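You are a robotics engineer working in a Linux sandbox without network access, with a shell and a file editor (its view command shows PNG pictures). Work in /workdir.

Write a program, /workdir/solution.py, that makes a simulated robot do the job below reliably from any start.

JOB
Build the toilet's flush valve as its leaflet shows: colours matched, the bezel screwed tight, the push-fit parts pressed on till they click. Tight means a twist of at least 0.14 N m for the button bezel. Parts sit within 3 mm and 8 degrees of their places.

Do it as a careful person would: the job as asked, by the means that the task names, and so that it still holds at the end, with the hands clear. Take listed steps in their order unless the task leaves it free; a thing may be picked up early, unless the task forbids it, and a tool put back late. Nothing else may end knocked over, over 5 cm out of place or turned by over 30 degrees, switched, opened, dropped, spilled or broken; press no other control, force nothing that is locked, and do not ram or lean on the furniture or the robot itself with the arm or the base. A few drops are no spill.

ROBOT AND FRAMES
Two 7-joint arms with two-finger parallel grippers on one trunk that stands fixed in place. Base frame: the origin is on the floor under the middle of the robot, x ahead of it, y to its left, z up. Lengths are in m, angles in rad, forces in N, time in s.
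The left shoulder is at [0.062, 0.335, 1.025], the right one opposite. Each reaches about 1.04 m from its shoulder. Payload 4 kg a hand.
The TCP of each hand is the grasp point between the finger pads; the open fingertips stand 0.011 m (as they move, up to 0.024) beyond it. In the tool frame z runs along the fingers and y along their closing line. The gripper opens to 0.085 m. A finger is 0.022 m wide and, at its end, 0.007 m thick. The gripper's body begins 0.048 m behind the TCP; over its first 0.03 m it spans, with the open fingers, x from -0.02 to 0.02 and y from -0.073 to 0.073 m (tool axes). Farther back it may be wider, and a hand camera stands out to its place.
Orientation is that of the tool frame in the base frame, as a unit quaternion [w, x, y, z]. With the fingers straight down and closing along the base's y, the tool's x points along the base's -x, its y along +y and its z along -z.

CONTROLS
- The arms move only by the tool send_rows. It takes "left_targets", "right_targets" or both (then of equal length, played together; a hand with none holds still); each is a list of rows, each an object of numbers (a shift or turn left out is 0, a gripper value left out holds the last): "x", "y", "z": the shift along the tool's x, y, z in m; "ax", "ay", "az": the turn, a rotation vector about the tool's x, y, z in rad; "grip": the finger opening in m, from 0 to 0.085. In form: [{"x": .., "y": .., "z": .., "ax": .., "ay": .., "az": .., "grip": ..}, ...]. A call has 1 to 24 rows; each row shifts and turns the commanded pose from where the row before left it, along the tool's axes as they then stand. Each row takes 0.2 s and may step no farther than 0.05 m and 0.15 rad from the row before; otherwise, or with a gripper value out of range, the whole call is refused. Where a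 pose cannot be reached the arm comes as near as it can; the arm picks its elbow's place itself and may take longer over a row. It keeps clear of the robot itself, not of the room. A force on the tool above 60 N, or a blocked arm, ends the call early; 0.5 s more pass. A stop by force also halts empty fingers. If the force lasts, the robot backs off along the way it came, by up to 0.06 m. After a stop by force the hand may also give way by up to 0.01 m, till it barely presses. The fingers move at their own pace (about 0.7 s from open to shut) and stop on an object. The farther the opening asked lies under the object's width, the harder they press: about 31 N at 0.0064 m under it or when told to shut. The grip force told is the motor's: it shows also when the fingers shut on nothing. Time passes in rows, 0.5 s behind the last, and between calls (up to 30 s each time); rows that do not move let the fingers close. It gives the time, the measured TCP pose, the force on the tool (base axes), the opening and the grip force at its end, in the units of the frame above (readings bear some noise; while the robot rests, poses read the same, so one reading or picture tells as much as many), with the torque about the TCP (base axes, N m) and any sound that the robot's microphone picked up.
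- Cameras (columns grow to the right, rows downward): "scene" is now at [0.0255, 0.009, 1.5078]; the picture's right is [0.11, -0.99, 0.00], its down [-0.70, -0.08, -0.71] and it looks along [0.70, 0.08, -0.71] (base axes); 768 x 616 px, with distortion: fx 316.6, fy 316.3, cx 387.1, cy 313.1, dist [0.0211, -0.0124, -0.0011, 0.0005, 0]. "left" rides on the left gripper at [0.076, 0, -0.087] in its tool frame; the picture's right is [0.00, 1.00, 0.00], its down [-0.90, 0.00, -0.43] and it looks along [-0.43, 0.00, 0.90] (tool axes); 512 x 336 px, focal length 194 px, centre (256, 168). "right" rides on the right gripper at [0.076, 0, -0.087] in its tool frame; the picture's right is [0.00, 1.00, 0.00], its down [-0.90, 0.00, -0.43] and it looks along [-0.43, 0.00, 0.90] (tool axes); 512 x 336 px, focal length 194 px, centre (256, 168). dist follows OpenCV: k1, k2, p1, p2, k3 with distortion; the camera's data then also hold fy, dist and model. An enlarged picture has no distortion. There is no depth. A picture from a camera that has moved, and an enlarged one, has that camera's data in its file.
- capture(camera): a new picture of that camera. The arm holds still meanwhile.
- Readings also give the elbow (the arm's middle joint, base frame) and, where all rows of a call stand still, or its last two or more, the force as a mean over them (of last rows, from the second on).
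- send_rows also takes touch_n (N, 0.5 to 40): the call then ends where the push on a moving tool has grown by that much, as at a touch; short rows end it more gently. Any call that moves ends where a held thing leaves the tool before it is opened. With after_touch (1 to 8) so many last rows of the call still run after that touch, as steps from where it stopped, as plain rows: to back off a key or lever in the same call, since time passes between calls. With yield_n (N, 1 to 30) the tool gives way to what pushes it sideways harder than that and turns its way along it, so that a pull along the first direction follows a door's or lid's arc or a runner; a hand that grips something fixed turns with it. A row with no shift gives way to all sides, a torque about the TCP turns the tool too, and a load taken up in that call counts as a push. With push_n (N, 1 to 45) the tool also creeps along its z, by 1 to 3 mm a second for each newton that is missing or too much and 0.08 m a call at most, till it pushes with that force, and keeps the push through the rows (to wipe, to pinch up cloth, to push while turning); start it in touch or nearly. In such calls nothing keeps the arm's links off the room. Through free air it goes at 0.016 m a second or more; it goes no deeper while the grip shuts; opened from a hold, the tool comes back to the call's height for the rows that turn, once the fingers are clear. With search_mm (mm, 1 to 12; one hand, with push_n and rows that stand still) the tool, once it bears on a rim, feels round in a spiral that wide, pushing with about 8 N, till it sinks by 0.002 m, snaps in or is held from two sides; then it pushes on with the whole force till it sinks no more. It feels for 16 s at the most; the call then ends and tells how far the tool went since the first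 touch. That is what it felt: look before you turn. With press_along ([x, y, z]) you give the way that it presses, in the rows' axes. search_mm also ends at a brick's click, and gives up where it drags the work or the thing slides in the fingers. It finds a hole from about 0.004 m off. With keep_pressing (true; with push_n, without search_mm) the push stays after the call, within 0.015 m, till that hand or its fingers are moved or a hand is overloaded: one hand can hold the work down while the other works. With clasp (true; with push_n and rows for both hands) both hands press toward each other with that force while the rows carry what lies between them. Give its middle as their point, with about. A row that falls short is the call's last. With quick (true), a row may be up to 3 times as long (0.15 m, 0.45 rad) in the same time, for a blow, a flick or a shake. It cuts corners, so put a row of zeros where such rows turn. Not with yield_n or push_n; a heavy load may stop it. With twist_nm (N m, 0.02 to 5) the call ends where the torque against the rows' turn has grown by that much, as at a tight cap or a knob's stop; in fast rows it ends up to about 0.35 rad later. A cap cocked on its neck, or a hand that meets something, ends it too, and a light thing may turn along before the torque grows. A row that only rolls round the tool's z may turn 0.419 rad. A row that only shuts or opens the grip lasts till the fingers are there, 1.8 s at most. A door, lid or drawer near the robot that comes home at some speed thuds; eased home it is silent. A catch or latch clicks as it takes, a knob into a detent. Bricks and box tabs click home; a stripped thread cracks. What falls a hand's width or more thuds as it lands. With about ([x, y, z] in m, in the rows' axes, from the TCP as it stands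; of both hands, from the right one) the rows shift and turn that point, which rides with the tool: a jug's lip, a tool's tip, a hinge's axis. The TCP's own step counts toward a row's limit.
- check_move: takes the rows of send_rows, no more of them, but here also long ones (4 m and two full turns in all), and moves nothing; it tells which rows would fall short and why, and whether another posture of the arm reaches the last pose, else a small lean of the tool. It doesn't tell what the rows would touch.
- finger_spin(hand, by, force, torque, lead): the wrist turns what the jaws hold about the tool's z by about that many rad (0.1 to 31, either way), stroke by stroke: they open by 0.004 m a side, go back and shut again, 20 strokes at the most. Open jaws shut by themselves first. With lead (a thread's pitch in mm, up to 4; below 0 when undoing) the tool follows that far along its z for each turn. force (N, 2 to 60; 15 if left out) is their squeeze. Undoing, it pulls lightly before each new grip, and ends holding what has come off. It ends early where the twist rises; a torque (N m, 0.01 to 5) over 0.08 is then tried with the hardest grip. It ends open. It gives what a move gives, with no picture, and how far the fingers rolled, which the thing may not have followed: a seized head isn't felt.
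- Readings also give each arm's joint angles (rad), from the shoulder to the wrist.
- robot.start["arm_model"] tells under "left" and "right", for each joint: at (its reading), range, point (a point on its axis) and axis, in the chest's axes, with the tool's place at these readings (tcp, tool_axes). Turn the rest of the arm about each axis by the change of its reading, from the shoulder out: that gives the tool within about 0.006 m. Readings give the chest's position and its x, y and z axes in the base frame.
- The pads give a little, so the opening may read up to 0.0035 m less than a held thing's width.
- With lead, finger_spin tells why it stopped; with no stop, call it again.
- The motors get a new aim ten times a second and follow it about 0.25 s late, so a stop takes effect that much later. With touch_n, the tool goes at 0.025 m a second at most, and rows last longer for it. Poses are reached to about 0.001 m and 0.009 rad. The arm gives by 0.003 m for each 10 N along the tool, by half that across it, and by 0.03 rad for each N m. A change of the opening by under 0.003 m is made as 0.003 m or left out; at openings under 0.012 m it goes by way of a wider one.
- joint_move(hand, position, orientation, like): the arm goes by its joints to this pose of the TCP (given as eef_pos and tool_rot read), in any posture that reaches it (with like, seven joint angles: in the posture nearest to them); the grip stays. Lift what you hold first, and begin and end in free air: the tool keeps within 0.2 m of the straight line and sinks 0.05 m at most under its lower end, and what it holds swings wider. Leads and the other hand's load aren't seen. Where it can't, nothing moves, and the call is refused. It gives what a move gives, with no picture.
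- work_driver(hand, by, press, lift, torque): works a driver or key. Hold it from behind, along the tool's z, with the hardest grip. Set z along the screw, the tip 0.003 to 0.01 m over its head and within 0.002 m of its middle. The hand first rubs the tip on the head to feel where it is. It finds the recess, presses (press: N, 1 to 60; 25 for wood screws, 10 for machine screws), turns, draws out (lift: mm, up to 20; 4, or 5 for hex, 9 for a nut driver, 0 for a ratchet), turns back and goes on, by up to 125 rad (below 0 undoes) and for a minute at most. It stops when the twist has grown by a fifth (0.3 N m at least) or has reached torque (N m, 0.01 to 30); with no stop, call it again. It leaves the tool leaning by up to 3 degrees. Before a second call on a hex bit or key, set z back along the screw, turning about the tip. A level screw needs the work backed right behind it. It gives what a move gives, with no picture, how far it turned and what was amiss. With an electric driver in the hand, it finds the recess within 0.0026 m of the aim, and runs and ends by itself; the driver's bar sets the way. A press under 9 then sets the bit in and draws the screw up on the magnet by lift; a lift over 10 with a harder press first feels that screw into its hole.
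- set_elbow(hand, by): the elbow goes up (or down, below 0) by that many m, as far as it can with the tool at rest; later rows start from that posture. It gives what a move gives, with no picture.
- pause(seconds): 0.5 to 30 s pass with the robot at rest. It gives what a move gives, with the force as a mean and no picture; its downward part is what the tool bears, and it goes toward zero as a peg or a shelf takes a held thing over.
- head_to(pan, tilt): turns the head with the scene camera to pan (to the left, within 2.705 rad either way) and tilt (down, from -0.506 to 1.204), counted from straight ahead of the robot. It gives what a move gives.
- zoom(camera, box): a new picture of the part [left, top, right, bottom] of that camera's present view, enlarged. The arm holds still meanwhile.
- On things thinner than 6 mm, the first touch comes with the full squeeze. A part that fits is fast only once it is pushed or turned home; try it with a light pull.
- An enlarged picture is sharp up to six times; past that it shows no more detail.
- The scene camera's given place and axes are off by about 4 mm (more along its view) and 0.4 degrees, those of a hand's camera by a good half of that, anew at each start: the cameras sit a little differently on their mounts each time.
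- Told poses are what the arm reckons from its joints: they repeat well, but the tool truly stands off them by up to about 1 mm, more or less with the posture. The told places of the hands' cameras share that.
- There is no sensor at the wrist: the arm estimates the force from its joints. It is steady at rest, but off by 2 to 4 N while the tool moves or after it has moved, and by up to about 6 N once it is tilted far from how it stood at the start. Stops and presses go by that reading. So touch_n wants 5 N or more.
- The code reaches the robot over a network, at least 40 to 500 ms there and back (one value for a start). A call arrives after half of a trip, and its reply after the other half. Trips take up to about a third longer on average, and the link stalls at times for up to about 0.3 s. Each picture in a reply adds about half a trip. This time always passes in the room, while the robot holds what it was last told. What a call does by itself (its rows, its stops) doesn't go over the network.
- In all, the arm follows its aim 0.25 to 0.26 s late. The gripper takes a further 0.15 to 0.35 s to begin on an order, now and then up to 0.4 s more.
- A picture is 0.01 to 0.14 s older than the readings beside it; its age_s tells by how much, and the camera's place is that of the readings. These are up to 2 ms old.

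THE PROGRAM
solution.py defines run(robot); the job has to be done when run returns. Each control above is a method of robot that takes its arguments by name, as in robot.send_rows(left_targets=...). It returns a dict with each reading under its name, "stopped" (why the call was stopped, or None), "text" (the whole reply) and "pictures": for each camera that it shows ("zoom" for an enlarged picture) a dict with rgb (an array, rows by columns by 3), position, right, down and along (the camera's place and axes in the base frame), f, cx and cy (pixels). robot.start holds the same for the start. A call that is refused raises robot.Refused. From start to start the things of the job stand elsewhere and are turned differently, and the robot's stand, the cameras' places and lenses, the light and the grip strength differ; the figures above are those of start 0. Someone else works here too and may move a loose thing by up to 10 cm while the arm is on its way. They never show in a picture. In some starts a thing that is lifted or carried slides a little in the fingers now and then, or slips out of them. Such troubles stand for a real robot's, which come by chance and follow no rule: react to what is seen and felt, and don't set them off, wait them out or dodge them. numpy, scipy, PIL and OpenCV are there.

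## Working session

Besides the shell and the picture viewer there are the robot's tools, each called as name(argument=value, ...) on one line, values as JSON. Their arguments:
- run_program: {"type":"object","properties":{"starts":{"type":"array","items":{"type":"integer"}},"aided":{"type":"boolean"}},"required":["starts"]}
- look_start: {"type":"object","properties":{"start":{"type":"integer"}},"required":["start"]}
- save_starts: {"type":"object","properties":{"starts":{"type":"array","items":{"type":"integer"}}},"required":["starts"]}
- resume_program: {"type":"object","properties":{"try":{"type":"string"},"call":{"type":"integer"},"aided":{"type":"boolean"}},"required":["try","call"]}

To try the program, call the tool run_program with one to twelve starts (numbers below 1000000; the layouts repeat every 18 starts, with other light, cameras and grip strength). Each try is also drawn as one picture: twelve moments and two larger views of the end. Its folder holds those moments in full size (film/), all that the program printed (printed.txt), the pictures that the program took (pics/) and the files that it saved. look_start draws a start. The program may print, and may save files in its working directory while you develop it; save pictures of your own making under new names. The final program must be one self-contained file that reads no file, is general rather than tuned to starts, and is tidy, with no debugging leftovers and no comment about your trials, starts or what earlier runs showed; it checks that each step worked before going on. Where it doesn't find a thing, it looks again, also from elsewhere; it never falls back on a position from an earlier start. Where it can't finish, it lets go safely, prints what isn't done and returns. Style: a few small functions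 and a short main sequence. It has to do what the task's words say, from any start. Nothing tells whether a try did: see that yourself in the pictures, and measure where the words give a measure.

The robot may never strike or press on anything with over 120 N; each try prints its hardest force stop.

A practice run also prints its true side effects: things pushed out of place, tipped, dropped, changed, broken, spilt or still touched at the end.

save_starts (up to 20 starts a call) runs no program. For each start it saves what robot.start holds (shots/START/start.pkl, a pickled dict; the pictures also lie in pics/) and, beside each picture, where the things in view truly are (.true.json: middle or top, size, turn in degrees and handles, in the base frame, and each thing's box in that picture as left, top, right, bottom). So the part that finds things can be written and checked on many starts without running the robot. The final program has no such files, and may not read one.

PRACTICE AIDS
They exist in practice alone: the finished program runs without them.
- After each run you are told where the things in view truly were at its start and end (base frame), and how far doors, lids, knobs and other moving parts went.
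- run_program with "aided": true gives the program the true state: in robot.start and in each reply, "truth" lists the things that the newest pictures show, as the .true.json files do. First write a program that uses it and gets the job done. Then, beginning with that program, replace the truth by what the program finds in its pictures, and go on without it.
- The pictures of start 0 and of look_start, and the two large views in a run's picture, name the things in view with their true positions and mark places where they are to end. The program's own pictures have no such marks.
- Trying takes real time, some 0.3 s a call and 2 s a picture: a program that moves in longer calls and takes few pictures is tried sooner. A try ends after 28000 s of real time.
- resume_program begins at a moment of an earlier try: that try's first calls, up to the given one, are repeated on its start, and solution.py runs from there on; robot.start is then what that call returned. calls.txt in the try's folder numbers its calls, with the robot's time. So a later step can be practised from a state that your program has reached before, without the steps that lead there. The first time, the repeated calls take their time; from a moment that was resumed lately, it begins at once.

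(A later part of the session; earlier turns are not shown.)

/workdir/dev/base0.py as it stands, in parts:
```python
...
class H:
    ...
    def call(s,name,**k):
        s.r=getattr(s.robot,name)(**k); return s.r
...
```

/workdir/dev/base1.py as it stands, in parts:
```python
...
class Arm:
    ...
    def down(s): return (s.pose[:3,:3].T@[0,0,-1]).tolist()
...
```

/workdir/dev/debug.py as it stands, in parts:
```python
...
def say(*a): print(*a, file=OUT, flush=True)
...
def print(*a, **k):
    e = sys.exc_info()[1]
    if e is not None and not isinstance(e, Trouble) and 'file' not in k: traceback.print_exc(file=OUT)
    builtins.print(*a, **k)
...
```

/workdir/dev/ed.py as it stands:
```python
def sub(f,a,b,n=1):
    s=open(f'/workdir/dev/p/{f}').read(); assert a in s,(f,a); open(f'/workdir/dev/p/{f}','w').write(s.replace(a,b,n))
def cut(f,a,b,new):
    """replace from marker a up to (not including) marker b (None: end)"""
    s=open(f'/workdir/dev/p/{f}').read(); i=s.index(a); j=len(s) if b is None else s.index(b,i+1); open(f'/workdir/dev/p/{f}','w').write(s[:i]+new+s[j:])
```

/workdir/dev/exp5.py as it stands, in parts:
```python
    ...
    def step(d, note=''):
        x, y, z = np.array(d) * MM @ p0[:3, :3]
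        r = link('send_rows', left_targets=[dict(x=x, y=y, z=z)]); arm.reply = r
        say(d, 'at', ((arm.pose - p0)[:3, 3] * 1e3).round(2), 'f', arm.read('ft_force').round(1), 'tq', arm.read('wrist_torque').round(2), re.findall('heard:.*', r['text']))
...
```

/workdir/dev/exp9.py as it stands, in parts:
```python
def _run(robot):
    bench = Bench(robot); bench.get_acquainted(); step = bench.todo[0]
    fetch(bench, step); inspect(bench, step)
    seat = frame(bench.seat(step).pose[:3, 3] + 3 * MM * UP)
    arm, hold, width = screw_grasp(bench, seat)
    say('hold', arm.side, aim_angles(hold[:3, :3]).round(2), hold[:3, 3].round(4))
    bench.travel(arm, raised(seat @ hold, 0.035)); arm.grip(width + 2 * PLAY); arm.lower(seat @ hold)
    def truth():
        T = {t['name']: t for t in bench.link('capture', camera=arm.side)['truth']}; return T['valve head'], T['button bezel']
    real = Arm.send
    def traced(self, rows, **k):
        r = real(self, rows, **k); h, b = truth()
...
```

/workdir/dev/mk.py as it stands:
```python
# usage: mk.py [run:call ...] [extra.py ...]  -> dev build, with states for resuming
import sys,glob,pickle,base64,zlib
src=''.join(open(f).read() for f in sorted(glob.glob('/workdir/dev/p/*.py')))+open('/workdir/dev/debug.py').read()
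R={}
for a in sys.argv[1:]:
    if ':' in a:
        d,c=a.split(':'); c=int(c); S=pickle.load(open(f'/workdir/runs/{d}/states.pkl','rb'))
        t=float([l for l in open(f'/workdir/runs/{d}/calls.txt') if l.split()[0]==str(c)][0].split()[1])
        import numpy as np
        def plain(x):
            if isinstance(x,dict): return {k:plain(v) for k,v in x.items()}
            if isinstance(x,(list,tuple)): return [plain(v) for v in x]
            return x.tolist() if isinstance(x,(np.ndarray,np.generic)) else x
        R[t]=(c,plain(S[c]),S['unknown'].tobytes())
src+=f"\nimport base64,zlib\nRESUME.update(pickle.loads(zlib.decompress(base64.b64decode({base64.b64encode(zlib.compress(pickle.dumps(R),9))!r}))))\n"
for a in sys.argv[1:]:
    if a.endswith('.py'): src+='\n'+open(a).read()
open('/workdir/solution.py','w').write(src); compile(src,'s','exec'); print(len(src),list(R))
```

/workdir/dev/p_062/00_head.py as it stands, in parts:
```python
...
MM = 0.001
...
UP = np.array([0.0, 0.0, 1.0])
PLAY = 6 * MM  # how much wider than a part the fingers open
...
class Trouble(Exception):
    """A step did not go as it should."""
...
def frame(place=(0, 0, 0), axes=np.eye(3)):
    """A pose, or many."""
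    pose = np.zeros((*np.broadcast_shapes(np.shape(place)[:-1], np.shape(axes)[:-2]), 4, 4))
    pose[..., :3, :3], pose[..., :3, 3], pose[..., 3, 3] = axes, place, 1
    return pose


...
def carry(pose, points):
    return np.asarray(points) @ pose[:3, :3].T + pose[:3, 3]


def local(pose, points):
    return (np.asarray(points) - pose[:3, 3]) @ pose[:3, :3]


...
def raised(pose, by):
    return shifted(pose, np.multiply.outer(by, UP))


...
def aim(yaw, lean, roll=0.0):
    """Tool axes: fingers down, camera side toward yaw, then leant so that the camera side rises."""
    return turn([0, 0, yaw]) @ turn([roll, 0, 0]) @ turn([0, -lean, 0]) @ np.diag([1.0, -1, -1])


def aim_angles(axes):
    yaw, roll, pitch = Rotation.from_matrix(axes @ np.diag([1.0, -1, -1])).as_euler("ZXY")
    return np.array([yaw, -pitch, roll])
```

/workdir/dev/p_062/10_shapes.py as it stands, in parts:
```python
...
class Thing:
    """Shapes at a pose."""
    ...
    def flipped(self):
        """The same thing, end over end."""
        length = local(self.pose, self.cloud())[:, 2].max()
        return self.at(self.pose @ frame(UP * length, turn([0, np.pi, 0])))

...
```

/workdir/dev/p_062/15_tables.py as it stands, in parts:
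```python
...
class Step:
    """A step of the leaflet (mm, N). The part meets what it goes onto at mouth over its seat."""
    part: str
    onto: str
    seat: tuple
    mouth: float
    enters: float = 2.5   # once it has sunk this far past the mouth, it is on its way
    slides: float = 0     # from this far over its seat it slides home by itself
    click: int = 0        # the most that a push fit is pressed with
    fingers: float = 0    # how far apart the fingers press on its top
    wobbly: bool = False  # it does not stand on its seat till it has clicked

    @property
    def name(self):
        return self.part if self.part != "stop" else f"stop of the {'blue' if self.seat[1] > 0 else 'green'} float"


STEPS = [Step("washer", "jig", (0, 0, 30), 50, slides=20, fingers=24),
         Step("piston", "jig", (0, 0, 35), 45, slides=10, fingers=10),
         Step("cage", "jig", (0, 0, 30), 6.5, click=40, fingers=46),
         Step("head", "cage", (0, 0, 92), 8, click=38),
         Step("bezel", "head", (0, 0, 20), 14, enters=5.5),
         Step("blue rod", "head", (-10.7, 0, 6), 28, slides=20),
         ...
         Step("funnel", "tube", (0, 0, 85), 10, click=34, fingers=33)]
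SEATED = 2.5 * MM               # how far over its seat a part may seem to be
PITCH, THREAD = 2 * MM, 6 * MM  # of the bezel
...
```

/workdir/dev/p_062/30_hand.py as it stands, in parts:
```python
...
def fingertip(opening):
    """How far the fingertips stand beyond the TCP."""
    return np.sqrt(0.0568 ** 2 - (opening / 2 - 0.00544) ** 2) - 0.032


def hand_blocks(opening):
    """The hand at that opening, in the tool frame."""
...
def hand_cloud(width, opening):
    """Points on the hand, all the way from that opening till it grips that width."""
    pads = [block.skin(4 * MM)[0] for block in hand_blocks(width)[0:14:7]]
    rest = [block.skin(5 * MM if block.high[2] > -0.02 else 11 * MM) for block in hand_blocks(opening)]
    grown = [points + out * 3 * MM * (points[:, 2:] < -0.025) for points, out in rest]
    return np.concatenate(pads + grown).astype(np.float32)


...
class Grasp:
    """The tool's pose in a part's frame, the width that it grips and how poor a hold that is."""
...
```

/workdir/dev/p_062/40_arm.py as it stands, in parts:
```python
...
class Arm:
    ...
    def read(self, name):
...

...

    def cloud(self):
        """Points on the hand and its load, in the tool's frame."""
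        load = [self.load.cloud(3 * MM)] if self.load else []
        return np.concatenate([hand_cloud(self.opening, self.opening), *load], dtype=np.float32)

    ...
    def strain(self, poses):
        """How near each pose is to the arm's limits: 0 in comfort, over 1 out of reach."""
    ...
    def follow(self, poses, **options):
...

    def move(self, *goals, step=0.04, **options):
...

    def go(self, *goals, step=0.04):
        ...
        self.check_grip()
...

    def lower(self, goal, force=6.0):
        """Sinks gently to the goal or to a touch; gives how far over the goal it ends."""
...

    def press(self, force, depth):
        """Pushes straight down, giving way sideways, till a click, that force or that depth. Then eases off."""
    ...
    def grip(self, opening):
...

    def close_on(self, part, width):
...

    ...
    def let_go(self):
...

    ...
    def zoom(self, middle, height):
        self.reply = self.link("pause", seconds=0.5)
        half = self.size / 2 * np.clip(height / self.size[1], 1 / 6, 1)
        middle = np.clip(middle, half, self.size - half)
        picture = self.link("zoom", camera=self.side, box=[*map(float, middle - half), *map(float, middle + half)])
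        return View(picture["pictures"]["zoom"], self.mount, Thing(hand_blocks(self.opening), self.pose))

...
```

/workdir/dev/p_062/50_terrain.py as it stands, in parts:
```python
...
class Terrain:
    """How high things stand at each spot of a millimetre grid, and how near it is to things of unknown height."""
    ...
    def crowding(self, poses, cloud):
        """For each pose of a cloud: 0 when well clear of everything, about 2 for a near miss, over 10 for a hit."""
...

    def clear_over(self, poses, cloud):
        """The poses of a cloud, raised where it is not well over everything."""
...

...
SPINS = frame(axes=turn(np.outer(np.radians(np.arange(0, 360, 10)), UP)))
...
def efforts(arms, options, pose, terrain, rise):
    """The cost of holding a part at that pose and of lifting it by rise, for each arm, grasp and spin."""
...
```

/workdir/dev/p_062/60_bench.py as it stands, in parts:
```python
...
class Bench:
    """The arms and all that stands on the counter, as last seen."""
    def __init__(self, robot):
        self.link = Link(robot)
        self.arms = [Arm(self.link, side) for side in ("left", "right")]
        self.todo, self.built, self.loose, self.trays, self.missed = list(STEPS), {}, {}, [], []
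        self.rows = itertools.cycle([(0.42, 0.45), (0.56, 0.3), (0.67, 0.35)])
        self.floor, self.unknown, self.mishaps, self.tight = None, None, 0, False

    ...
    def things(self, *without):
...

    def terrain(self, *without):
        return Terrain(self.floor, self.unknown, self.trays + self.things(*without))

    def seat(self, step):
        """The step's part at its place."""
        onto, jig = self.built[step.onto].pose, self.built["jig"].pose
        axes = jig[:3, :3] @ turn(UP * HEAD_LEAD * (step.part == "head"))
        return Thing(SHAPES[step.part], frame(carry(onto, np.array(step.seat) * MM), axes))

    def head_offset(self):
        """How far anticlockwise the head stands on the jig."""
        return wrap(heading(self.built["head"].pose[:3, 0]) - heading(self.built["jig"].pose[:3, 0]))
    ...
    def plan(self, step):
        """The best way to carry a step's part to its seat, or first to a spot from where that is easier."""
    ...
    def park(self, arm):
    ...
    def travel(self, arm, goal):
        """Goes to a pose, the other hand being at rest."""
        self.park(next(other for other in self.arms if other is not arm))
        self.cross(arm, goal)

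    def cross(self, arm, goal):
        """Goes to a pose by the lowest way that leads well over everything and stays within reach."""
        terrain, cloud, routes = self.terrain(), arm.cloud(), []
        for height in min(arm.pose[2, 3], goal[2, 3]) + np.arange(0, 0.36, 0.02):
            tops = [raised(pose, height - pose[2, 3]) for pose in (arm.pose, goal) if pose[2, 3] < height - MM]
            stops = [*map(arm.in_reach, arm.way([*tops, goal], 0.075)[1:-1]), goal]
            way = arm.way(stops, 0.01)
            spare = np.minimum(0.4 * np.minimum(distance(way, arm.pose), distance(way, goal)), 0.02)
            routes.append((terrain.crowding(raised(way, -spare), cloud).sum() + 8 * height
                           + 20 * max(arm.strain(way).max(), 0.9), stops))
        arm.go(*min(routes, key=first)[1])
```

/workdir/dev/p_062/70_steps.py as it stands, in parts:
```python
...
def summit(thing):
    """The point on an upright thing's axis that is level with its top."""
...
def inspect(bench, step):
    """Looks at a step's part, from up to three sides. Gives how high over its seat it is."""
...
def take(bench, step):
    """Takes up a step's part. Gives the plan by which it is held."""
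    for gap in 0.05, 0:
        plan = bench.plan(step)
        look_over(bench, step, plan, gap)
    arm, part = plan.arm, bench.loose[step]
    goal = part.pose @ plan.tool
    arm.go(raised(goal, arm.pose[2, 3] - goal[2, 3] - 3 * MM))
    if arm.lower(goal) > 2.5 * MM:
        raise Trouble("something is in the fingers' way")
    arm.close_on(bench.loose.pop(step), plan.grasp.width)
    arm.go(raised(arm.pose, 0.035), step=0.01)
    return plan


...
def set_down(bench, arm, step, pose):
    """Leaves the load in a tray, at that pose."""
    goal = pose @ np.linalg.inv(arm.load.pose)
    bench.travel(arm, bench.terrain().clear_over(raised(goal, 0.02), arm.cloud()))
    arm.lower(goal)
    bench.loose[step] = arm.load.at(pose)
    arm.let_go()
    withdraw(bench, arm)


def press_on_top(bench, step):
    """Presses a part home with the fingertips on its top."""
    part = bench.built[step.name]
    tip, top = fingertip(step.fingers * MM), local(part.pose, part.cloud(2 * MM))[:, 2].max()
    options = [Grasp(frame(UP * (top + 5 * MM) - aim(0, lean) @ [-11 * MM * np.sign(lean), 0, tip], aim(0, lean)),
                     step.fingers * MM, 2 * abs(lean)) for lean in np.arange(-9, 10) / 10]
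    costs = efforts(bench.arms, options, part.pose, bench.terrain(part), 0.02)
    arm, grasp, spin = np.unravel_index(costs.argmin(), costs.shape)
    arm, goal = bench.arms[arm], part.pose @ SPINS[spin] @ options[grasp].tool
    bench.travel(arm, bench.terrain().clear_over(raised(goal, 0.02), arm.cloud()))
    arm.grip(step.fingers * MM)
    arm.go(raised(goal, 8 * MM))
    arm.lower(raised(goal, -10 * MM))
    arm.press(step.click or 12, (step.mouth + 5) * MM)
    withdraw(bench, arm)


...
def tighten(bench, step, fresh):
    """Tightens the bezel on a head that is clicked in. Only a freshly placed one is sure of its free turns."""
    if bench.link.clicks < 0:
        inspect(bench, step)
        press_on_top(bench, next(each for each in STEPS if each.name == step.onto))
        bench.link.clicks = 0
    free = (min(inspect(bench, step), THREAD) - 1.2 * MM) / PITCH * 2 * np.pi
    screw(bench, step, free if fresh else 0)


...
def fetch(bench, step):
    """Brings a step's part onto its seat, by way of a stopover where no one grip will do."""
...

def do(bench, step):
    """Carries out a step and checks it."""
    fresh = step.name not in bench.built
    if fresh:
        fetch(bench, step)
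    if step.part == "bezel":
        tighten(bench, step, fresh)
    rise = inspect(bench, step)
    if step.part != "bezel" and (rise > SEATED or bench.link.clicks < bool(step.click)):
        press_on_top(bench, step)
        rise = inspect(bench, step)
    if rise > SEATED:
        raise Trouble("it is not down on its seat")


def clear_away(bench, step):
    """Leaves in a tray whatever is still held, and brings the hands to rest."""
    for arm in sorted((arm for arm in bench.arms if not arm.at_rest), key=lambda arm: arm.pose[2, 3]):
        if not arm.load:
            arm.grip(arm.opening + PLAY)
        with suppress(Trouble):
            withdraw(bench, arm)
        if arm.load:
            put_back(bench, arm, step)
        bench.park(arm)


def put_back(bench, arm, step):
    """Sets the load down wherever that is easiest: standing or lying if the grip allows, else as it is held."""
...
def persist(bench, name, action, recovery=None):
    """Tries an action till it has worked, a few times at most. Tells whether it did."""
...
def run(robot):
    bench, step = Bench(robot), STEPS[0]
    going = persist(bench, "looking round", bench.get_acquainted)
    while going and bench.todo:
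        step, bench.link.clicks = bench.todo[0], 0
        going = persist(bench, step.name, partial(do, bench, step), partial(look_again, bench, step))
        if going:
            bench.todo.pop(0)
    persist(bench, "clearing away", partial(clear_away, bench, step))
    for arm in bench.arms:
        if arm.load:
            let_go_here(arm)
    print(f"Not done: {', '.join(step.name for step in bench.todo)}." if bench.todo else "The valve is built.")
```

```bash
cd /workdir; ls; ls runs 2>/dev/null | tail -30; cat /tmp/exp_head.py; cat /tmp/lg.sh; cat /tmp/sum.py
```

```text
dev
pics
runs
shots
solution.py
start0
059_start9
060_start9
061_start8008
062_start2002
062_start3003
062_start5005
062_start52
062_start9009
063_start11016
063_start12025
063_start13034
063_start14043
063_start15052
064_start16061
064_start17070
064_start18079
064_start19088
064_start20097
065_start21106
065_start22115
065_start23124
065_start24133
066_start17070
066_start22115
067_start17070
068_start17070
069_start17070
070_start17070
071_start17070
072_start17070
import numpy as np
from scipy.spatial.transform import Rotation
class X:
    def __init__(s, robot): s.robot, s.r = robot, robot.start
    def go(s, shift=(0, 0, 0), rot=(0, 0, 0), about=None, n=1, tag=''):
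        r = s.r; R = Rotation.from_quat(np.roll(r['left_tool_rot'], -1)).as_matrix()
        v = R.T @ np.array(shift, float) / n; w = R.T @ np.radians(rot) / n
        k = {} if about is None else dict(about=(R.T @ (np.array(about) - r['left_eef_pos'])).tolist())
        s.r = r = s.robot.send_rows(left_targets=[dict(x=v[0], y=v[1], z=v[2], ax=w[0], ay=w[1], az=w[2])] * n, **k)
        T = {t['name']: t for t in r.get('truth') or []}
        h = [l for l in r['text'].split('\n') if 'heard' in l]
        print(tag, round(r['left_eef_pos'][2], 4), np.round(r['left_ft_force'], 0), np.round(r['left_wrist_torque'], 1), h or '', r['stopped'] or '', *[(T[n]['centre'], T[n]['tilt'], T[n]['yaw']) for n in ('flush valve outlet', 'overflow tube') if n in T])
        return bool(h)
#!/bin/bash
# lg.sh run from to
sed -n "/$2/,/${3:-XXXX}/p" /workdir/runs/$1/log.txt | grep -v "SHORT ..s[ct]r\|^  File\|^    [a-z~^ ]*[~^]\|^Trace\|grip<close_on\|lower<take.*tq[-0-9.]* $" | sed "s/{'touch_n': \([0-9.]*\)}/T\1/; s/  */ /g; s/like //; s/ tq[-0-9.]*//; s/; the commanded.*//" | cut -c1-${4:-170}
# compact summary of a run: per step: troubles, worst errors, entries
import sys,glob,re,numpy as np
for f in sorted(glob.glob(f'/workdir/runs/{sys.argv[1]}/log.txt')):
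    print('#',f.split('/')[3]); L=open(f).read().split('\n'); out=[]; z=None
    for l in L:
        if 'unwind' in l or 'does not show on its seat' in l or 'ABSENT' in l or ("'look_again']" in l and 'not on the jig' in l) or re.search(r'see_seated.* like 0\.[012]',l): continue
        if l.startswith('=='): out.append('\n '+re.sub(r' cpu.*|call ','',l[3:])+':') if 'ABSENT' not in l else out.append('\n (absent)')
        elif 'TROUBLE' in l: out.append('!!'+re.sub(r"\[.*\] ",'',l.strip()[8:])[:70]+';')
        elif m:=re.search(r'plan ([\d.]+) (\w)\w+ aim\[\s*(\S+)\s+(\S+)',l):
            if float(m[1])>3 or 'RELAY' in l: out.append(f"P{m[1]}{m[2]}{'-relay' if 'RELAY' in l else ''}")
        elif m:=re.search(r'slide_on seated z([\d.]+)',l): z=float(m[1])
        elif m:=re.search(r'lower<slide_on.* z([\d.]+)',l): out.append(f"in{float(m[1])-z:.1f}")
        elif m:=re.search(r'rise (\S+)',l): out.append(f"r{m[1]}")
        elif m:=re.search(r'pic(\d+) (\w+) (.*) like ([\d.]+) moved \[(.*?)\](?: err\[(.*?)\])?',l):
            e=np.abs(np.array((m[6] or '0').split(),float)).max()
            if float(m[4])<0.4 or e>3: out.append(f"<{m[1]} {m[2]} {m[4]} e{e:.1f}>")
        elif 'stock' in l: out.append('stock'+l[l.index('yaw'):] if 'yaw' in l else l)
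        elif any(k in l for k in ('SHORT','FALSE','Error','unwind')): out.append(re.sub(r' +',' ',l.strip())[:70])
        if m:=re.search(r'press<(\w+).*touch_n.: ([\d.]+)',l): out.append(f"{m[1][1]}{float(m[2]):.0f}")
        if 'PRESS' in l: e=l.split()[3:]; k=max(range(len(e)),key=lambda i:float(e[i].split('(')[0])); out.append(l.split()[2][6]+':'+e[k].split('z')[0]+'z'+re.sub('[A-Z, ]','',e[-1].split('z')[-1])+' '+' '.join(re.findall('SNAP|POP|CLICK',l)))
        if m:=re.search(r"heard: (\w+)",l): out.append(m[1].upper())
        if m:=re.search(r"turn (\d+) (free)? ?offset (\S+) true \[(.*?)\]",l): last=f"off{m[3]}[{m[4]}]"; out[:]=[o for o in out if not o.startswith('off')]; out.append(last)
    t=' '.join(out).split('\n'); print('\n'.join(x[:330] for x in t if len(sys.argv)>2 or re.search('!!|<|P[0-9]|SHORT|POP|off|err|Error|in\\S+ in',x)))
```

```bash
cd /workdir; for r in 062_start2002 062_start3003 062_start5005 062_start52 062_start9009 066_start22115 066_start17070; do echo "# $r"; /tmp/lg.sh $r "== tube" XXXX 200 | grep "==\|slide_on\|PRESS\|rise\|TROUBLE\|lower<press"; done 2>&1 | cut -c1-200
```

```text
# 062_start2002
# 062_start3003
# 062_start5005
# 062_start52
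# 062_start9009
# 066_start22115
== tube call 772 cpu 219
 slide_on seated z90.6 aim[-0.73 0.15 -0. ] mouth 16
 [800] t1475 lower<slide_on T10 z91.9 w29.5 f[-3.1 0.5 6.7] 
 [805] PRESS press_in_grip 11(-4,1)z0.0 15(-5,1)z-0.1 18(-5,1)z-0.3 20(-5,2)z-1.1SNAP 5(-4,1)z-1.1
 rise -0.0
== funnel call 812 cpu 230
 slide_on seated z160.2 aim[1.37 0.6 0. ] mouth 10
 [838] t1546 lower<slide_on T10 z159.8 w40.5 f[-1.1 -2.3 2.5] 
 [845] PRESS press_in_grip 6(-2,-3)z-0.1 9(-1,-3)z-0.2 12(-2,-4)z-0.3 15(-2,-4)z-0.4 17(-1,-2)z-0.9 19(-2,-3)z-2.2SNAP 4(-0,-1)z-2.2
 rise -0.3
# 066_start17070
== tube call 760 cpu 216
 slide_on seated z124.7 aim[-1.29 1.04 -0.01] mouth 16
 [805] t1388 lower<slide_on T10 z126.5 w28.0 f[-2.1 0. 5.4] 
 [810] PRESS press_in_grip 9(-3,1)z-0.1 12(-2,1)z-0.3 16(-4,2)z-0.4 17(-4,1)z-1.5SNAP 5(-3,1)z-1.4
 rise 0.0
== funnel call 817 cpu 240
 slide_on seated z161.8 aim[0.1 0.6 0. ] mouth 10
 [844] t1455 lower<slide_on T10 z160.1 w41.3 f[-1.2 -1. 0.9] 
 [855] PRESS press_in_grip 4(-2,-1)z-0.1 8(-3,-1)z-0.1 12(-3,-1)z-0.2 14(-2,-1)z-0.5 16(-2,-2)z-0.8 18(-2,-1)z-0.9 18(-2,-0)z-3.4 19(-2,-2)z-7.4 21(-1,-1)z-7.7 18(-0,-1)z-13.2 2(-0,-2)z-12.8
 rise -0.4
 [866] t1482 lower<press_on_top T6.0 z174.9 w33.5 f[-0.3 -1.1 3.5] 
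 [877] PRESS press_on_top 6(-2,-1)z-0.2 9(-2,-1)z-0.3 12(-0,-1)z-0.4 15(-2,0)z-0.5 18(-2,-0)z-0.4 20(-2,-0)z-0.5 23(-3,-0)z-0.5 26(-2,-0)z-0.6 29(-3,-1)z-0.6 32(-2,-1)z-0.7 3(-1,1)z0.2
 TROUBLE 878 ['withdraw', 'press_on_top', 'do'] the left arm did not get there: stopped in row 2 (left hand): the held thing left the tool
 rise -0.4
== funnel call 946 cpu 295
 rise -1.5
 [955] t1656 lower<press_on_top T6.0 z175.0 w33.5 f[-1.6 -0.4 2.9] 
 [961] PRESS press_on_top 6(-3,-0)z-0.2 9(-3,0)z-0.3 13(-3,-1)z-0.4 15(-3,-1)z-0.5 17(-3,-3)z-1.3 3(-2,-1)z-2.4
 rise -0.7
```

```bash
cd /workdir; for r in $(grep -l "== funnel" runs/*/log.txt | cut -d/ -f2); do echo "# $r $(/tmp/lg.sh $r '== funnel' XXXX 200 | grep 'slide_on\|PRESS' | head -3 | sed 's/aim.*mouth 10//; s/\[[0-9]*\] t[0-9]* lower<slide_on//; s/([-0-9,]*)//g; s/\[[0-9]*\] PRESS press_in_grip//; s/ w[0-9.]* / /' | tr '\n' ' ' | cut -c1-190)"; done
```

```text
# 030_start8  slide_on seated z159.2    T6.0 z158.7 f[-0.2 -1.7 1.7]  
# 032_start3  slide_on seated z163.2    T10 z162.7 f[ 1.3 -1. 3.6]  
# 039_start14  slide_on seated z155.8    T10 z155.1 f[-2.2 -0.3 4.4]  
# 039_start4  slide_on seated z157.0    T10 z155.1 f[ 1. -0.4 0.2]  
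# 039_start5  slide_on seated z159.5    T10 z158.9 f[-0.8 2.9 2.1]  
# 040_start14  slide_on seated z153.7    T10 z152.9 f[-0.1 3. 5.3]  
# 041_start0  slide_on seated z159.6    T10 z159.5 f[ 0.6 -0.2 2.2]    5z-0.1 9z-0.2 11z-0.2 15z-0.4 17z-1.5SNAP 4z-1.5 
# 041_start10  slide_on seated z161.1    T10 z160.3 f[-1. -1.8 1.6]    6z-0.1 9z-0.2 12z-0.3 14z-0.9 14z-3.0 15z-5.1 13z-11.6SNAP 4z-11.6 
# 041_start17  slide_on seated z155.4    T10 z154.3 f[-0.2 -0.2 0.8]    5z-0.2 6z-0.3 9z-0.4 11z-0.6 14z-0.8 17z-1.8SNAP 2z-1.4 
# 041_start9  slide_on seated z153.3    T10 z153.6 f[-0.3 1.7 0.8]    4z0.0 8z-0.1 11z-0.2 14z-0.3 17z-1.3SNAP 1z-1.3 
# 047_start20  slide_on seated z160.1    T10 z159.2 f[-1.3 -0.2 2.6]    5z0.0 8z-0.1 12z-0.2 15z-0.4 18z-1.5SNAP 3z-1.4 
# 047_start25  slide_on seated z157.4    T10 z156.8 f[-0.7 0.3 4.6]    8z-0.1 11z-0.2 14z-0.4 17z-0.6 19z-1.9SNAP 4z-1.8 
# 047_start29  slide_on seated z164.5    T10 z163.7 f[-0.6 -2.5 3.7]    7z-0.1 10z-0.2 13z-0.3 16z-0.4 18z-1.2SNAP 4z-1.1 
# 047_start31  slide_on seated z156.2    T10 z155.0 f[-0.4 0.2 2.7]    6z-0.1 9z-0.2 13z-0.3 16z-0.5 18z-1.2SNAP 1z-1.0 
# 047_start48  slide_on seated z160.2    T10 z159.6 f[ 2.7 -1.4 2.8]    7z0.0 12z-0.1 17z-0.4 14z-4.5SNAP 2z-4.4 
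# 048_start19  slide_on seated z159.0    T10 z158.3 f[ 0.2 -0.7 3.5]    7z-0.1 11z-0.2 14z-0.3 19z-0.9SNAP 3z-1.3 
# 048_start21  slide_on seated z158.6    T10 z158.0 f[1.6 0.9 1.7]    6z-0.2 10z-0.3 14z-0.5 18z-1.6SNAP 4z-1.5 
# 048_start22  slide_on seated z156.6    T10 z156.0 f[ 0.7 -0.6 2.3]    6z-0.2 10z-0.3 14z-0.5 16z-1.5SNAP 2z-1.4 
# 048_start23  slide_on seated z157.8    T10 z157.1 f[ 2.9 -1.8 3.3]    8z-0.1 11z-0.2 15z-0.3 18z-1.5SNAP 4z-1.4 
# 048_start42  slide_on seated z162.2    T10 z160.5 f[-0.8 1.5 0.6]    4z-0.4 7z-0.5 10z-0.5 12z-0.5 15z-0.6 18z-0.7 20z-1.9 22z-3.2 20z-6.7 20z-10.3 2z-10.4 
# 050_start26  slide_on seated z158.6    T10 z158.0 f[-2.4 -0.3 5.6]    9z0.0 12z-0.1 14z-0.2 17z-0.3 20z-0.5 22z-2.3SNAP 5z-2.3 
# 050_start32  slide_on seated z159.3    T10 z158.9 f[1.3 0. 7. ]    10z-0.1 14z-0.3 17z-0.5 20z-0.9 21z-2.1SNAP 6z-2.0 
# 050_start52  slide_on seated z158.5    T10 z157.9 f[-1.4 -0.7 3.8]    8z-0.1 13z-0.2 17z-0.4 21z-1.8SNAP 5z-1.8 
# 053_start33  slide_on seated z159.7    T10 z159.2 f[ 0.3 -0.9 3.9]    7z-0.1 9z-0.2 12z-0.3 15z-0.4 18z-0.5 21z-1.6SNAP 4z-1.5 
# 054_start102  slide_on seated z158.0    T10 z157.2 f[-1.4 0. 5.7]    11z-0.1 16z-0.3 16z-1.1SNAP 4z-1.0 
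# 054_start103  slide_on seated z155.7    T10 z155.2 f[-3.4 -1.6 2.6]    6z-0.1 9z-0.3 13z-0.5 14z-1.9 18z-2.1 18z-3.5SNAP 2z-3.4 
# 054_start104  slide_on seated z160.7    T10 z160.5 f[-1.6 0. 3.2]    7z-0.1 10z-0.2 14z-0.3 16z-1.4SNAP 3z-1.3 
# 054_start33  slide_on seated z160.3    T10 z159.7 f[ 1.5 -0.5 3.9]    7z-0.1 10z-0.2 13z-0.3 16z-0.4 19z-0.5 21z-1.3SNAP 4z-1.2 
# 054_start84  slide_on seated z163.2    T10 z162.7 f[-0.6 -0.2 1.9]    6z-0.1 11z-0.3 16z-0.6 16z-4.3SNAP 2z-4.2 
# 066_start17070  slide_on seated z161.8    T10 z160.1 f[-1.2 -1. 0.9]    4z-0.1 8z-0.1 12z-0.2 14z-0.5 16z-0.8 18z-0.9 18z-3.4 19z-7.4 21z-7.7 18z-13.2 2z-12.8 
# 066_start22115  slide_on seated z160.2    T10 z159.8 f[-1.1 -2.3 2.5]    6z-0.1 9z-0.2 12z-0.3 15z-0.4 17z-0.9 19z-2.2SNAP 4z-2.2 
```

```bash
cd /workdir; cat dev/ed.py; diff -r dev/p dev/p_062 && echo same; cat > /tmp/e1.py <<'EOF'
exec(open('/workdir/dev/ed.py').read())
A, B, S = '40_arm.py', '60_bench.py', '70_steps.py'
sub(A, '''    def cloud(self):
        """Points on the hand and its load''', '''    @property
    def hand(self):
        return Thing(hand_blocks(self.opening), self.pose)

    def cloud(self):
        """Points on the hand and its load''')
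sub(A, 'self.mount, Thing(hand_blocks(self.opening), self.pose))', 'self.mount, self.hand)')
sub(B, '''    def terrain(self, *without):
        return Terrain(self.floor, self.unknown, self.trays + self.things(*without))
''', '''    def terrain(self, *without):
        return Terrain(self.floor, self.unknown, self.trays + self.things(*without))

    def other(self, arm):
        return self.arms[arm is self.arms[0]]

    def terrain_for(self, arm):
        """What lies in that arm's way, with the other hand if that is at work."""
        other = self.other(arm)
        return Terrain(self.floor, self.unknown, self.trays + self.things() + [other.hand] * (not other.at_rest))
''')
sub(B, 'self.park(next(other for other in self.arms if other is not arm))', 'self.park(self.other(arm))')
sub(B, 'terrain, cloud, routes = self.terrain(), arm.cloud(), []', 'terrain, cloud, routes = self.terrain_for(arm), arm.cloud(), []')
sub(B, 'self.floor, self.unknown, self.mishaps, self.tight = None, None, 0, False', 'self.floor, self.unknown, self.mishaps, self.turnovers, self.tight = None, None, 0, 0, False')
sub(S, '''    arm.close_on(bench.loose.pop(step), plan.grasp.width)
    arm.go(raised(arm.pose, 0.035), step=0.01)
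    return plan
''', '''    if step.part == "tube" and bench.link.clicks > 0:
        pull_off(bench, step, plan)
    else:
        arm.close_on(bench.loose.pop(step), plan.grasp.width)
    arm.go(raised(arm.pose, 0.035), step=0.01)
    return plan


def pull_off(bench, step, plan):
    """Pulls off the clicked part that stands between the fingers, while the other hand holds the jig down."""
    arm, helper = plan.arm, bench.other(plan.arm)
    spots = carry(bench.built["jig"].pose, BESIDE_TUBE)
    _, goal = touch_pose([helper], spots, 0, bench.terrain_for(helper))
    helper.grip(0)
    bench.cross(helper, raised(goal, 8 * MM))
    helper.lower(raised(goal, -10 * MM))
    helper.follow(raised(helper.pose, np.array([0, -3, -6]) * MM))
    arm.close_on(bench.loose.pop(step), plan.grasp.width)
    for _ in range(8):
        if bench.link.clicks < 1 or not arm.follow(raised(arm.pose, np.array([0, 2]) * MM)):
            break
    if bench.link.clicks > 0:
        arm.let_go()
        raise Trouble("it does not come off")
    helper.go(raised(goal, 8 * MM))
    bench.park(helper)
''')
cut(S, 'def press_on_top(bench, step):', '    bench.travel(arm, bench.terrain().clear_over(raised(goal, 0.02), arm.cloud()))\n    arm.grip(step.fingers', '''def touch_pose(arms, spots, fingers, terrain):
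    """The best arm and pose for the fingertips, that far apart, just over one of these spots."""
    options = [Grasp(frame(5 * MM * UP - aim(0, lean) @ [-11 * MM * np.sign(lean), 0, fingertip(fingers)],
                           aim(0, lean)), fingers, 2 * abs(lean)) for lean in np.arange(-9, 10) / 10]
    costs = np.array([efforts(arms, options, frame(spot), terrain, 0.02) for spot in spots])
    if not np.isfinite(costs.min()):
        raise Trouble("it cannot be pressed within reach")
    spot, arm, grasp, spin = np.unravel_index(costs.argmin(), costs.shape)
    return arms[arm], frame(spots[spot]) @ SPINS[spin] @ options[grasp].tool


def press_on_top(bench, step):
    """Presses a part home with the fingertips on its top."""
    part = bench.built[step.name]
    arm, goal = touch_pose(bench.arms, [summit(part)], step.fingers * MM, bench.terrain(part))
''')
sub(S, '''    arm.press(step.click or 12, (step.mouth + 5) * MM)
''', '''    arm.press(step.click or 12, (step.mouth + 5) * MM)
    arm.move(raised(goal, 8 * MM))
''')
sub('15_tables.py', 'SEATED = 2.5', 'BESIDE_TUBE = np.array([(x, y, 14) for x in (55, 80, 105) for y in (-50, -35, -20, 20, 35, 50)]) * MM\nSEATED = 2.5')
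EOF
python /tmp/e1.py; diff -r dev/p dev/p_062 | wc -l; sed -n '/^def touch_pose/,/^def screw_grasp/p' dev/p/70_steps.py
```

```text
def sub(f,a,b,n=1):
    s=open(f'/workdir/dev/p/{f}').read(); assert a in s,(f,a); open(f'/workdir/dev/p/{f}','w').write(s.replace(a,b,n))
def cut(f,a,b,new):
    """replace from marker a up to (not including) marker b (None: end)"""
    s=open(f'/workdir/dev/p/{f}').read(); i=s.index(a); j=len(s) if b is None else s.index(b,i+1); open(f'/workdir/dev/p/{f}','w').write(s[:i]+new+s[j:])
same
87
def touch_pose(arms, spots, fingers, terrain):
    """The best arm and pose for the fingertips, that far apart, just over one of these spots."""
    options = [Grasp(frame(5 * MM * UP - aim(0, lean) @ [-11 * MM * np.sign(lean), 0, fingertip(fingers)],
                           aim(0, lean)), fingers, 2 * abs(lean)) for lean in np.arange(-9, 10) / 10]
    costs = np.array([efforts(arms, options, frame(spot), terrain, 0.02) for spot in spots])
    if not np.isfinite(costs.min()):
        raise Trouble("it cannot be pressed within reach")
    spot, arm, grasp, spin = np.unravel_index(costs.argmin(), costs.shape)
    return arms[arm], frame(spots[spot]) @ SPINS[spin] @ options[grasp].tool


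def press_on_top(bench, step):
    """Presses a part home with the fingertips on its top."""
    part = bench.built[step.name]
    arm, goal = touch_pose(bench.arms, [summit(part)], step.fingers * MM, bench.terrain(part))
    bench.travel(arm, bench.terrain().clear_over(raised(goal, 0.02), arm.cloud()))
    arm.grip(step.fingers * MM)
    arm.go(raised(goal, 8 * MM))
    arm.lower(raised(goal, -10 * MM))
    arm.press(step.click or 12, (step.mouth + 5) * MM)
    arm.move(raised(goal, 8 * MM))
    withdraw(bench, arm)


def screw_grasp(bench, seat):
```

```bash
cd /workdir; cat > /tmp/e2.py <<'EOF'
exec(open('/workdir/dev/ed.py').read())
S = '70_steps.py'
cut(S, 'def do(bench, step):', 'def clear_away', '''def step_before(step):
    """The step that fits what this step's part goes onto."""
    return next(each for each in STEPS if each.name == step.onto)


def go_back(bench, step):
    """Takes a step's part off again, and has the part under it, which is clicked on, fitted the other way up."""
    bench.loose[step] = bench.built.pop(step.name)
    put_back(bench, take(bench, step).arm, step)
    bench.todo.insert(0, step_before(step))
    bench.loose[bench.todo[0]] = bench.built.pop(step.onto).flipped()
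    bench.link.clicks += 1
    bench.turnovers += 1


def do(bench, step):
    """Carries out a step and checks it. The tube's ends look alike, but the funnel clicks into only one."""
    fresh = step.name not in bench.built
    if fresh:
        fetch(bench, step)
    if step.part == "bezel":
        tighten(bench, step, fresh)
    rise = inspect(bench, step)
    if step.part != "bezel" and (rise > SEATED or bench.link.clicks < bool(step.click)):
        press_on_top(bench, step)
        rise = inspect(bench, step)
    if rise > SEATED:
        raise Trouble("it is not down on its seat")
    if bench.link.clicks >= bool(step.click):
        bench.todo, bench.link.clicks = bench.todo[1:], 0
    elif step.onto == "tube" and bench.turnovers < 3:
        go_back(bench, step)
    else:
        raise Trouble("it does not click")


''')
sub(S, 'press_on_top(bench, next(each for each in STEPS if each.name == step.onto))', 'press_on_top(bench, step_before(step))')
sub(S, '''        step, bench.link.clicks = bench.todo[0], 0
        going = persist(bench, step.name, partial(do, bench, step), partial(look_again, bench, step))
        if going:
            bench.todo.pop(0)
''', '''        step = bench.todo[0]
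        going = persist(bench, step.name, partial(do, bench, step), partial(look_again, bench, step))
''')
EOF
python /tmp/e2.py
python - <<'EOF'
import glob,re
for f in sorted(glob.glob('/workdir/runs/*/log.txt')):
    r=f.split('/')[3]
    if int(r[:3])<41: continue
    cur=None; ev={}
    for l in open(f):
        if l.startswith('=='): cur=re.sub(r' call.*','',l[3:].strip()); ev.setdefault(cur,[])
        elif cur:
            for s in re.findall(r'heard: ([a-z, ]*)',l)+re.findall(r'z-?[\d.]+([A-Z][A-Z, ]*)',l if 'PRESS' in l else ''):
                ev[cur]+=re.findall('snap|click|pop',s.lower())
    out=[]
    for k,v in ev.items():
        want=k in('cage','head','large button','small button','tube','funnel') or k.startswith('stop')
        if v!=(['snap'] if want else []): out.append(f"{k}:{','.join(v)}")
    if out: print(r,out)
EOF
```

```text
041_start0 ['bezel:pop,snap']
047_start20 ['bezel:pop,snap']
047_start25 ['bezel:pop,snap']
047_start31 ['bezel:pop,snap']
047_start48 ['bezel:pop,snap']
048_start19 ['bezel:pop,snap']
048_start21 ['bezel:pop,snap']
048_start23 ['bezel:pop,snap']
048_start42 ['bezel:pop,snap', 'funnel:']
050_start32 ['bezel:pop,snap']
050_start33 ['bezel:pop,snap', 'stop of the blue float:']
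050_start52 ['bezel:pop,snap']
050_start84 ['bezel:pop,snap,pop,snap,pop,snap,pop,snap,pop,snap']
054_start102 ['bezel:pop,snap']
054_start103 ['bezel:pop,snap']
054_start104 ['bezel:pop,snap']
054_start33 ['bezel:pop,snap']
054_start84 ['bezel:pop,snap']
057_start8008 ['bezel:pop,snap']
061_start8008 ['bezel:pop,snap']
062_start2002 ['bezel:pop,snap']
062_start3003 ['bezel:pop,snap']
062_start5005 ['bezel:pop,snap']
062_start52 ['bezel:pop,snap']
062_start9009 ['bezel:pop,snap']
066_start17070 ['funnel:']
066_start22115 ['bezel:pop,snap']
```

```bash
cd /workdir; /tmp/lg.sh 050_start33 "== stop of the blue" XXXX 160 | head -20; /tmp/lg.sh 062_start2002 "== bezel" XXXX 150 | tail -14; cat > dev/skip_funnel.py <<'EOF'
_acq2 = Bench.get_acquainted
def acq2(b):
    _acq2(b); t = STEPS[-2]; b.todo.insert(0, t); b.loose[t] = b.built.pop('tube').flipped(); b.link.clicks = 1; b.todo = b.todo[:1]
Bench.get_acquainted = acq2
_tp = touch_pose
def touch_pose(arms, spots, fingers, terrain):
    arm, goal = _tp(arms, spots, fingers, terrain)
    say('  touch', arm.side, (local(B[0].built['jig'].pose, goal[:3, 3]) * 1e3).round(0), aim_angles(goal[:3, :3]).round(2), 'strain', arm.strain(goal).round(2), 'crowd', terrain.crowding(goal[None], hand_cloud(fingers, fingers + PLAY)).round(1)); return arm, goal
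_pull = pull_off
def pull_off(bench, step, plan):
    TRACE[:] = [[]]
    try: _pull(bench, step, plan)
    finally: say('  PULL ' + ' '.join(f"{f[2]:.0f}({f[0]:.0f},{f[1]:.0f})z{(z - bench.floor) * 1e3:.1f}{s}" for f, z, s in TRACE.pop()))
EOF
python dev/mk.py 066_start17070:817 dev/skip_funnel.py
```

```text
== stop of the blue float call 687 cpu 155
 unwind left [-2.1 0.7 -2.5 1.9 0.6 1.4 -0.5] [-0.3 -0.4 0.2 1.9 -0.2 1.2 0.5] [0.335 0.42 1.167]
 plan 1.5 right aim[ 2.27 -0. -0. ] flaw 1.5 w0.016 RELAY
 pic142 look_over stop 0.66 moved [-0.4 0.4 -0. ] err[ 0.6 -0.4 -0.2] tilt 0.0/0
 plan 1.5 right aim[ 2.27 -0. -0. ] flaw 1.5 w0.016 RELAY
 pic143 look_over stop 0.69 moved [-0.1 -0.2 -0. ] err[ 0.5 -0.6 -0.2] tilt 0.0/0
 [703] t1410 lower<set_down T6.0 z33.8 w15.6 f[ 1. -0.5 0.6] 
 plan 1.5 right aim[-0. -0. 0.] flaw 1.5 w0.016 RELAY
 pic144 look_over stop 0.76 moved [ 0.6 -0.3 -0. ] err[ 1.3 -0.3 -0.2] tilt 0.0/0
 plan 1.5 right aim[ 0. -0. -0.] flaw 1.5 w0.016 RELAY
 pic145 look_over stop 0.68 moved [-0.1 0.1 -0. ] err[ 1.3 -0.2 -0.2] tilt 0.0/0
 [720] t1446 lower<set_down T6.0 z33.3 w15.6 f[ 1. -0.7 1.7] 
 plan 1.5 right aim[-0. -0. 0.] flaw 1.5 w0.016 RELAY
 pic146 look_over stop 0.77 moved [-0.6 -0.7 -0. ] err[ 1.1 -0.6 -0.2] tilt 0.0/0
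 plan 1.5 right aim[ 0. -0. -0.] flaw 1.5 w0.016 RELAY
 pic147 look_over stop 0.68 moved [-0.1 -0.2 -0. ] err[ 0.9 -0.8 -0.2] tilt 0.0/0
 [737] t1481 lower<set_down T6.0 z33.2 w15.1 f[ 1.1 -1.4 1. ] 
 TROUBLE 739 ['fetch', 'do', 'do'] no grip brings it to its seat
 unwind right [-1.3 -0.4 -0.4 1.9 -0.6 1.4 1. ] [-0.3 -0.4 0.2 1.9 -0.1 1.2 0.5] [ 0.336 -0.421 1.169]
 pic166 see_jig jig 0.52 moved [ 0.4 -0.5 -0. ] err[ 1. -1.1 0.1] tilt 0.0/0 yaw -169.2/-169.0
 turn 8 offset 5.5 true [-43.0, 91.0, 85.0] f[ 3. -0. 2.]
 turn 8 offset 5.6 true [-51.0, 91.0, 85.0] f[ 2. -1. 3.]
 turn 8 offset 5.6 true [-60.0, 91.0, 85.0] f[ 3. -2. 5.]
 turn 8 offset 5.9 true [-68.0, 91.0, 85.0] f[ 2. -2. 4.]
 turn 8 offset 5.8 true [-76.0, 91.0, 85.0] f[ 4. -1. 6.]
 turn 8 offset 5.8 true [-84.0, 91.0, 85.0] f[ 4. -1. 5.]
 turn 8 offset 5.4 true [-92.0, 91.0, 85.0] f[ 5. -2. 4.]
 turn 7 offset 5.0 true [-99.0, 90.0, 85.0] f[ 4. -2. 6.]
 turn 8 offset 3.7 true [-108.0, 89.0, 85.0] f[ 2. -0. 3.]
 turn 8 offset -1.5 true [-115.0, 83.0, 85.0] f[0. 0. 4.]
 turn 3 offset -4.8 true [-118.0, 80.0, 85.0] f[ 1. -0. 3.]
 pic105 see_jig jig 0.62 moved [ 1.1 -0.6 0. ] err[ 0.3 -0.7 -0.4] tilt 0.0/0 yaw 84.9/85.0
 pic106 see_seated bezel 0.73 moved [-0.2 -0.1 0.1] err[ 1.1 -0.8 -0.8] tilt 0.3/0
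 rise 0.1
124236 [1403.3]
```

resume_program(try="066_start17070", call=817, aided=true)

```text
start 17070: the program ran to its end; ended at 1568 s after 77 calls; force stops 0; side effects: none; picture: runs/073_start17070/film.png
truly, at the start (base frame, m): flush valve outlet middle [0.658, 0.196, 0.876], turned 16.0 degrees; seal washer middle [0.636, 0.383, 0.843], turned -90.0 degrees; lift piston middle [0.718, 0.471, 0.873], turned -20.0 degrees; blue float middle [0.698, -0.189, 0.854], turned 163.0 degrees; blue push rod middle [0.594, -0.132, 0.852], turned 132.0 degrees; green float middle [0.695, -0.033, 0.843], turned -99.0 degrees; green push rod middle [0.696, -0.314, 0.852], turned 92.0 degrees; valve cage middle [0.738, 0.553, 0.882], turned -90.0 degrees; valve head middle [0.636, 0.553, 0.849], turned -90.0 degrees; button bezel middle [0.636, 0.468, 0.841], turned -90.0 degrees; overflow tube middle [0.721, 0.356, 0.846], turned 92.0 degrees; overflow funnel middle [0.724, -0.098, 0.85], turned -90.0 degrees; float stop middle [0.67, -0.084, 0.838], turned 95.0 degrees; float stop middle [0.596, -0.035, 0.834], turned 88.0 degrees; large flush button middle [0.667, -0.277, 0.842], turned -127.0 degrees; small flush button middle [0.578, -0.2, 0.842], turned -78.0 degrees
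truly, at the end (base frame, m): flush valve outlet middle [0.658, 0.195, 0.876], turned 16.0 degrees; lift piston middle [0.658, 0.195, 0.904], turned -25.0 degrees; blue float middle [0.582, 0.203, 0.88], turned -108.0 degrees; green float middle [0.598, 0.149, 0.873], turned -114.0 degrees; valve cage middle [0.658, 0.195, 0.908], turned -96.0 degrees; valve head middle [0.658, 0.195, 0.967], turned 12.0 degrees; button bezel middle [0.658, 0.195, 0.979], turned -100.0 degrees; overflow tube middle [0.735, 0.217, 0.906], turned 106.0 degrees; overflow funnel middle [0.724, -0.098, 0.85], turned -90.0 degrees; float stop middle [0.583, 0.203, 0.923], turned 106.0 degrees; float stop middle [0.598, 0.149, 0.923], turned 56.0 degrees; large flush button middle [0.648, 0.192, 0.994], turned -31.0 degrees; small flush button middle [0.671, 0.198, 0.994], turned -21.0 degrees
truly, parts that move: top centre bench drawer slides from 0 (shut) to 380 (open) mm: 0 at the start, 0 to 0 on the way, 0 at the end
The valve is built.
MB 308 cpu 27 pics 9 last tube
```

```bash
cd /workdir; /tmp/lg.sh 073_start17070 "== tube" XXXX 260
```

```text
== tube call 821 cpu 0
 plan 2.9 left aim[ 1.84 -1.04 -0. ] flaw 0.0 w0.028 RELAY
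 pic0 look_over tube 0.73 moved [ 0.6 -0.2 0. ] err[-0.4 -0. -0.9] tilt 179.9/180
 plan 2.9 left aim[ 1.84 -1.04 0. ] flaw 0.0 w0.028 RELAY
 pic1 look_over tube 0.56 moved [-0.2 -0.1 0.1] err[-0.5 -0.1 -0.8] tilt 180.0/180
 touch right [ 48. -60. 43.] [1.22 0.9 0. ] strain 0.0 crowd [0.5]
 SHORT ['pull_off', 'pull_off'] right [0. 0. 5.9] 0.04 [ 0.155 1.148 -0.614 1.087 -0.391 0.41 1.285] 
 SHORT ['pull_off', 'pull_off'] right [ -0.2 -0.2 -11.2] 0.04 [ 0.169 1.138 -0.588 1.08 -0.391 0.428 1.253] 
 PULL 4(-1,2)z339.4 3(-2,3)z53.2 8(-3,2)z39.5 14(-6,-1)z39.4 1(0,-1)z76.8 -2(1,-0)z76.8 -6(1,-0)z76.8 -0(-2,-1)z81.9POP 4(-1,2)z39.6 2(1,1)z342.0
 [849] t1483 lower<set_down T6.0 z32.7 w28.0 f[-2.3 -0.9 2.7] 
 plan 8.6 left aim[ 1.57 -0.37 -0. ] flaw 0.0 w0.028 
 pic2 look_over tube 0.66 moved [ 0.5 0.3 -0. ] err[0.2 0.2 0.2] tilt 89.8/90
 plan 8.7 left aim[ 1.57 -0.37 0. ] flaw 0.0 w0.028 
 pic3 look_over tube 0.78 moved [-0.2 0.3 -0.1] err[-0. 0.5 0.1] tilt 90.2/90
 pic4 see_load tube 0.44 moved [-0.4 0.2 -0.6] err[-1.3 -0.1 0.6] tilt 63.7/64
 pic5 see_jig jig 0.48 moved [-0.5 -0. -0. ] err[-1.5 0.6 0. ] tilt 0.0/0 yaw 15.7/16.0
 pic6 see_load tube 0.41 moved [ 0. 0.5 -0.2] err[-1. 0.9 -0.2] tilt 0.4/0
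 pic6 line_up jig 0.57 moved [ 0.4 0.4 -0. ] err[-1.1 1. 0. ] tilt 0.0/0 yaw 15.7/16.0
 slide_on seated z64.7 aim[-1.3 1.25 -0. ] mouth 16
 [879] t1543 lower<slide_on T10 z66.5 w28.0 f[-3.3 2. 5.8] 
 in: True off [ 0.8 -0. 1.8]
 [884] PRESS press_in_grip 10(-4,2)z-0.1 12(-4,2)z-0.2 16(-6,3)z-0.4 18(-5,3)z-1.4SNAP 5(-4,2)z-1.3
 pic7 see_jig jig 0.57 moved [ 0.2 -0.4 0. ] err[-0.9 0.6 0. ] tilt 0.0/0 yaw 15.5/16.0
 pic8 see_seated tube 0.74 moved [0.1 0.4 0.1] err[-0.7 0.4 -0.9] tilt 0.1/0
 rise 0.1
```

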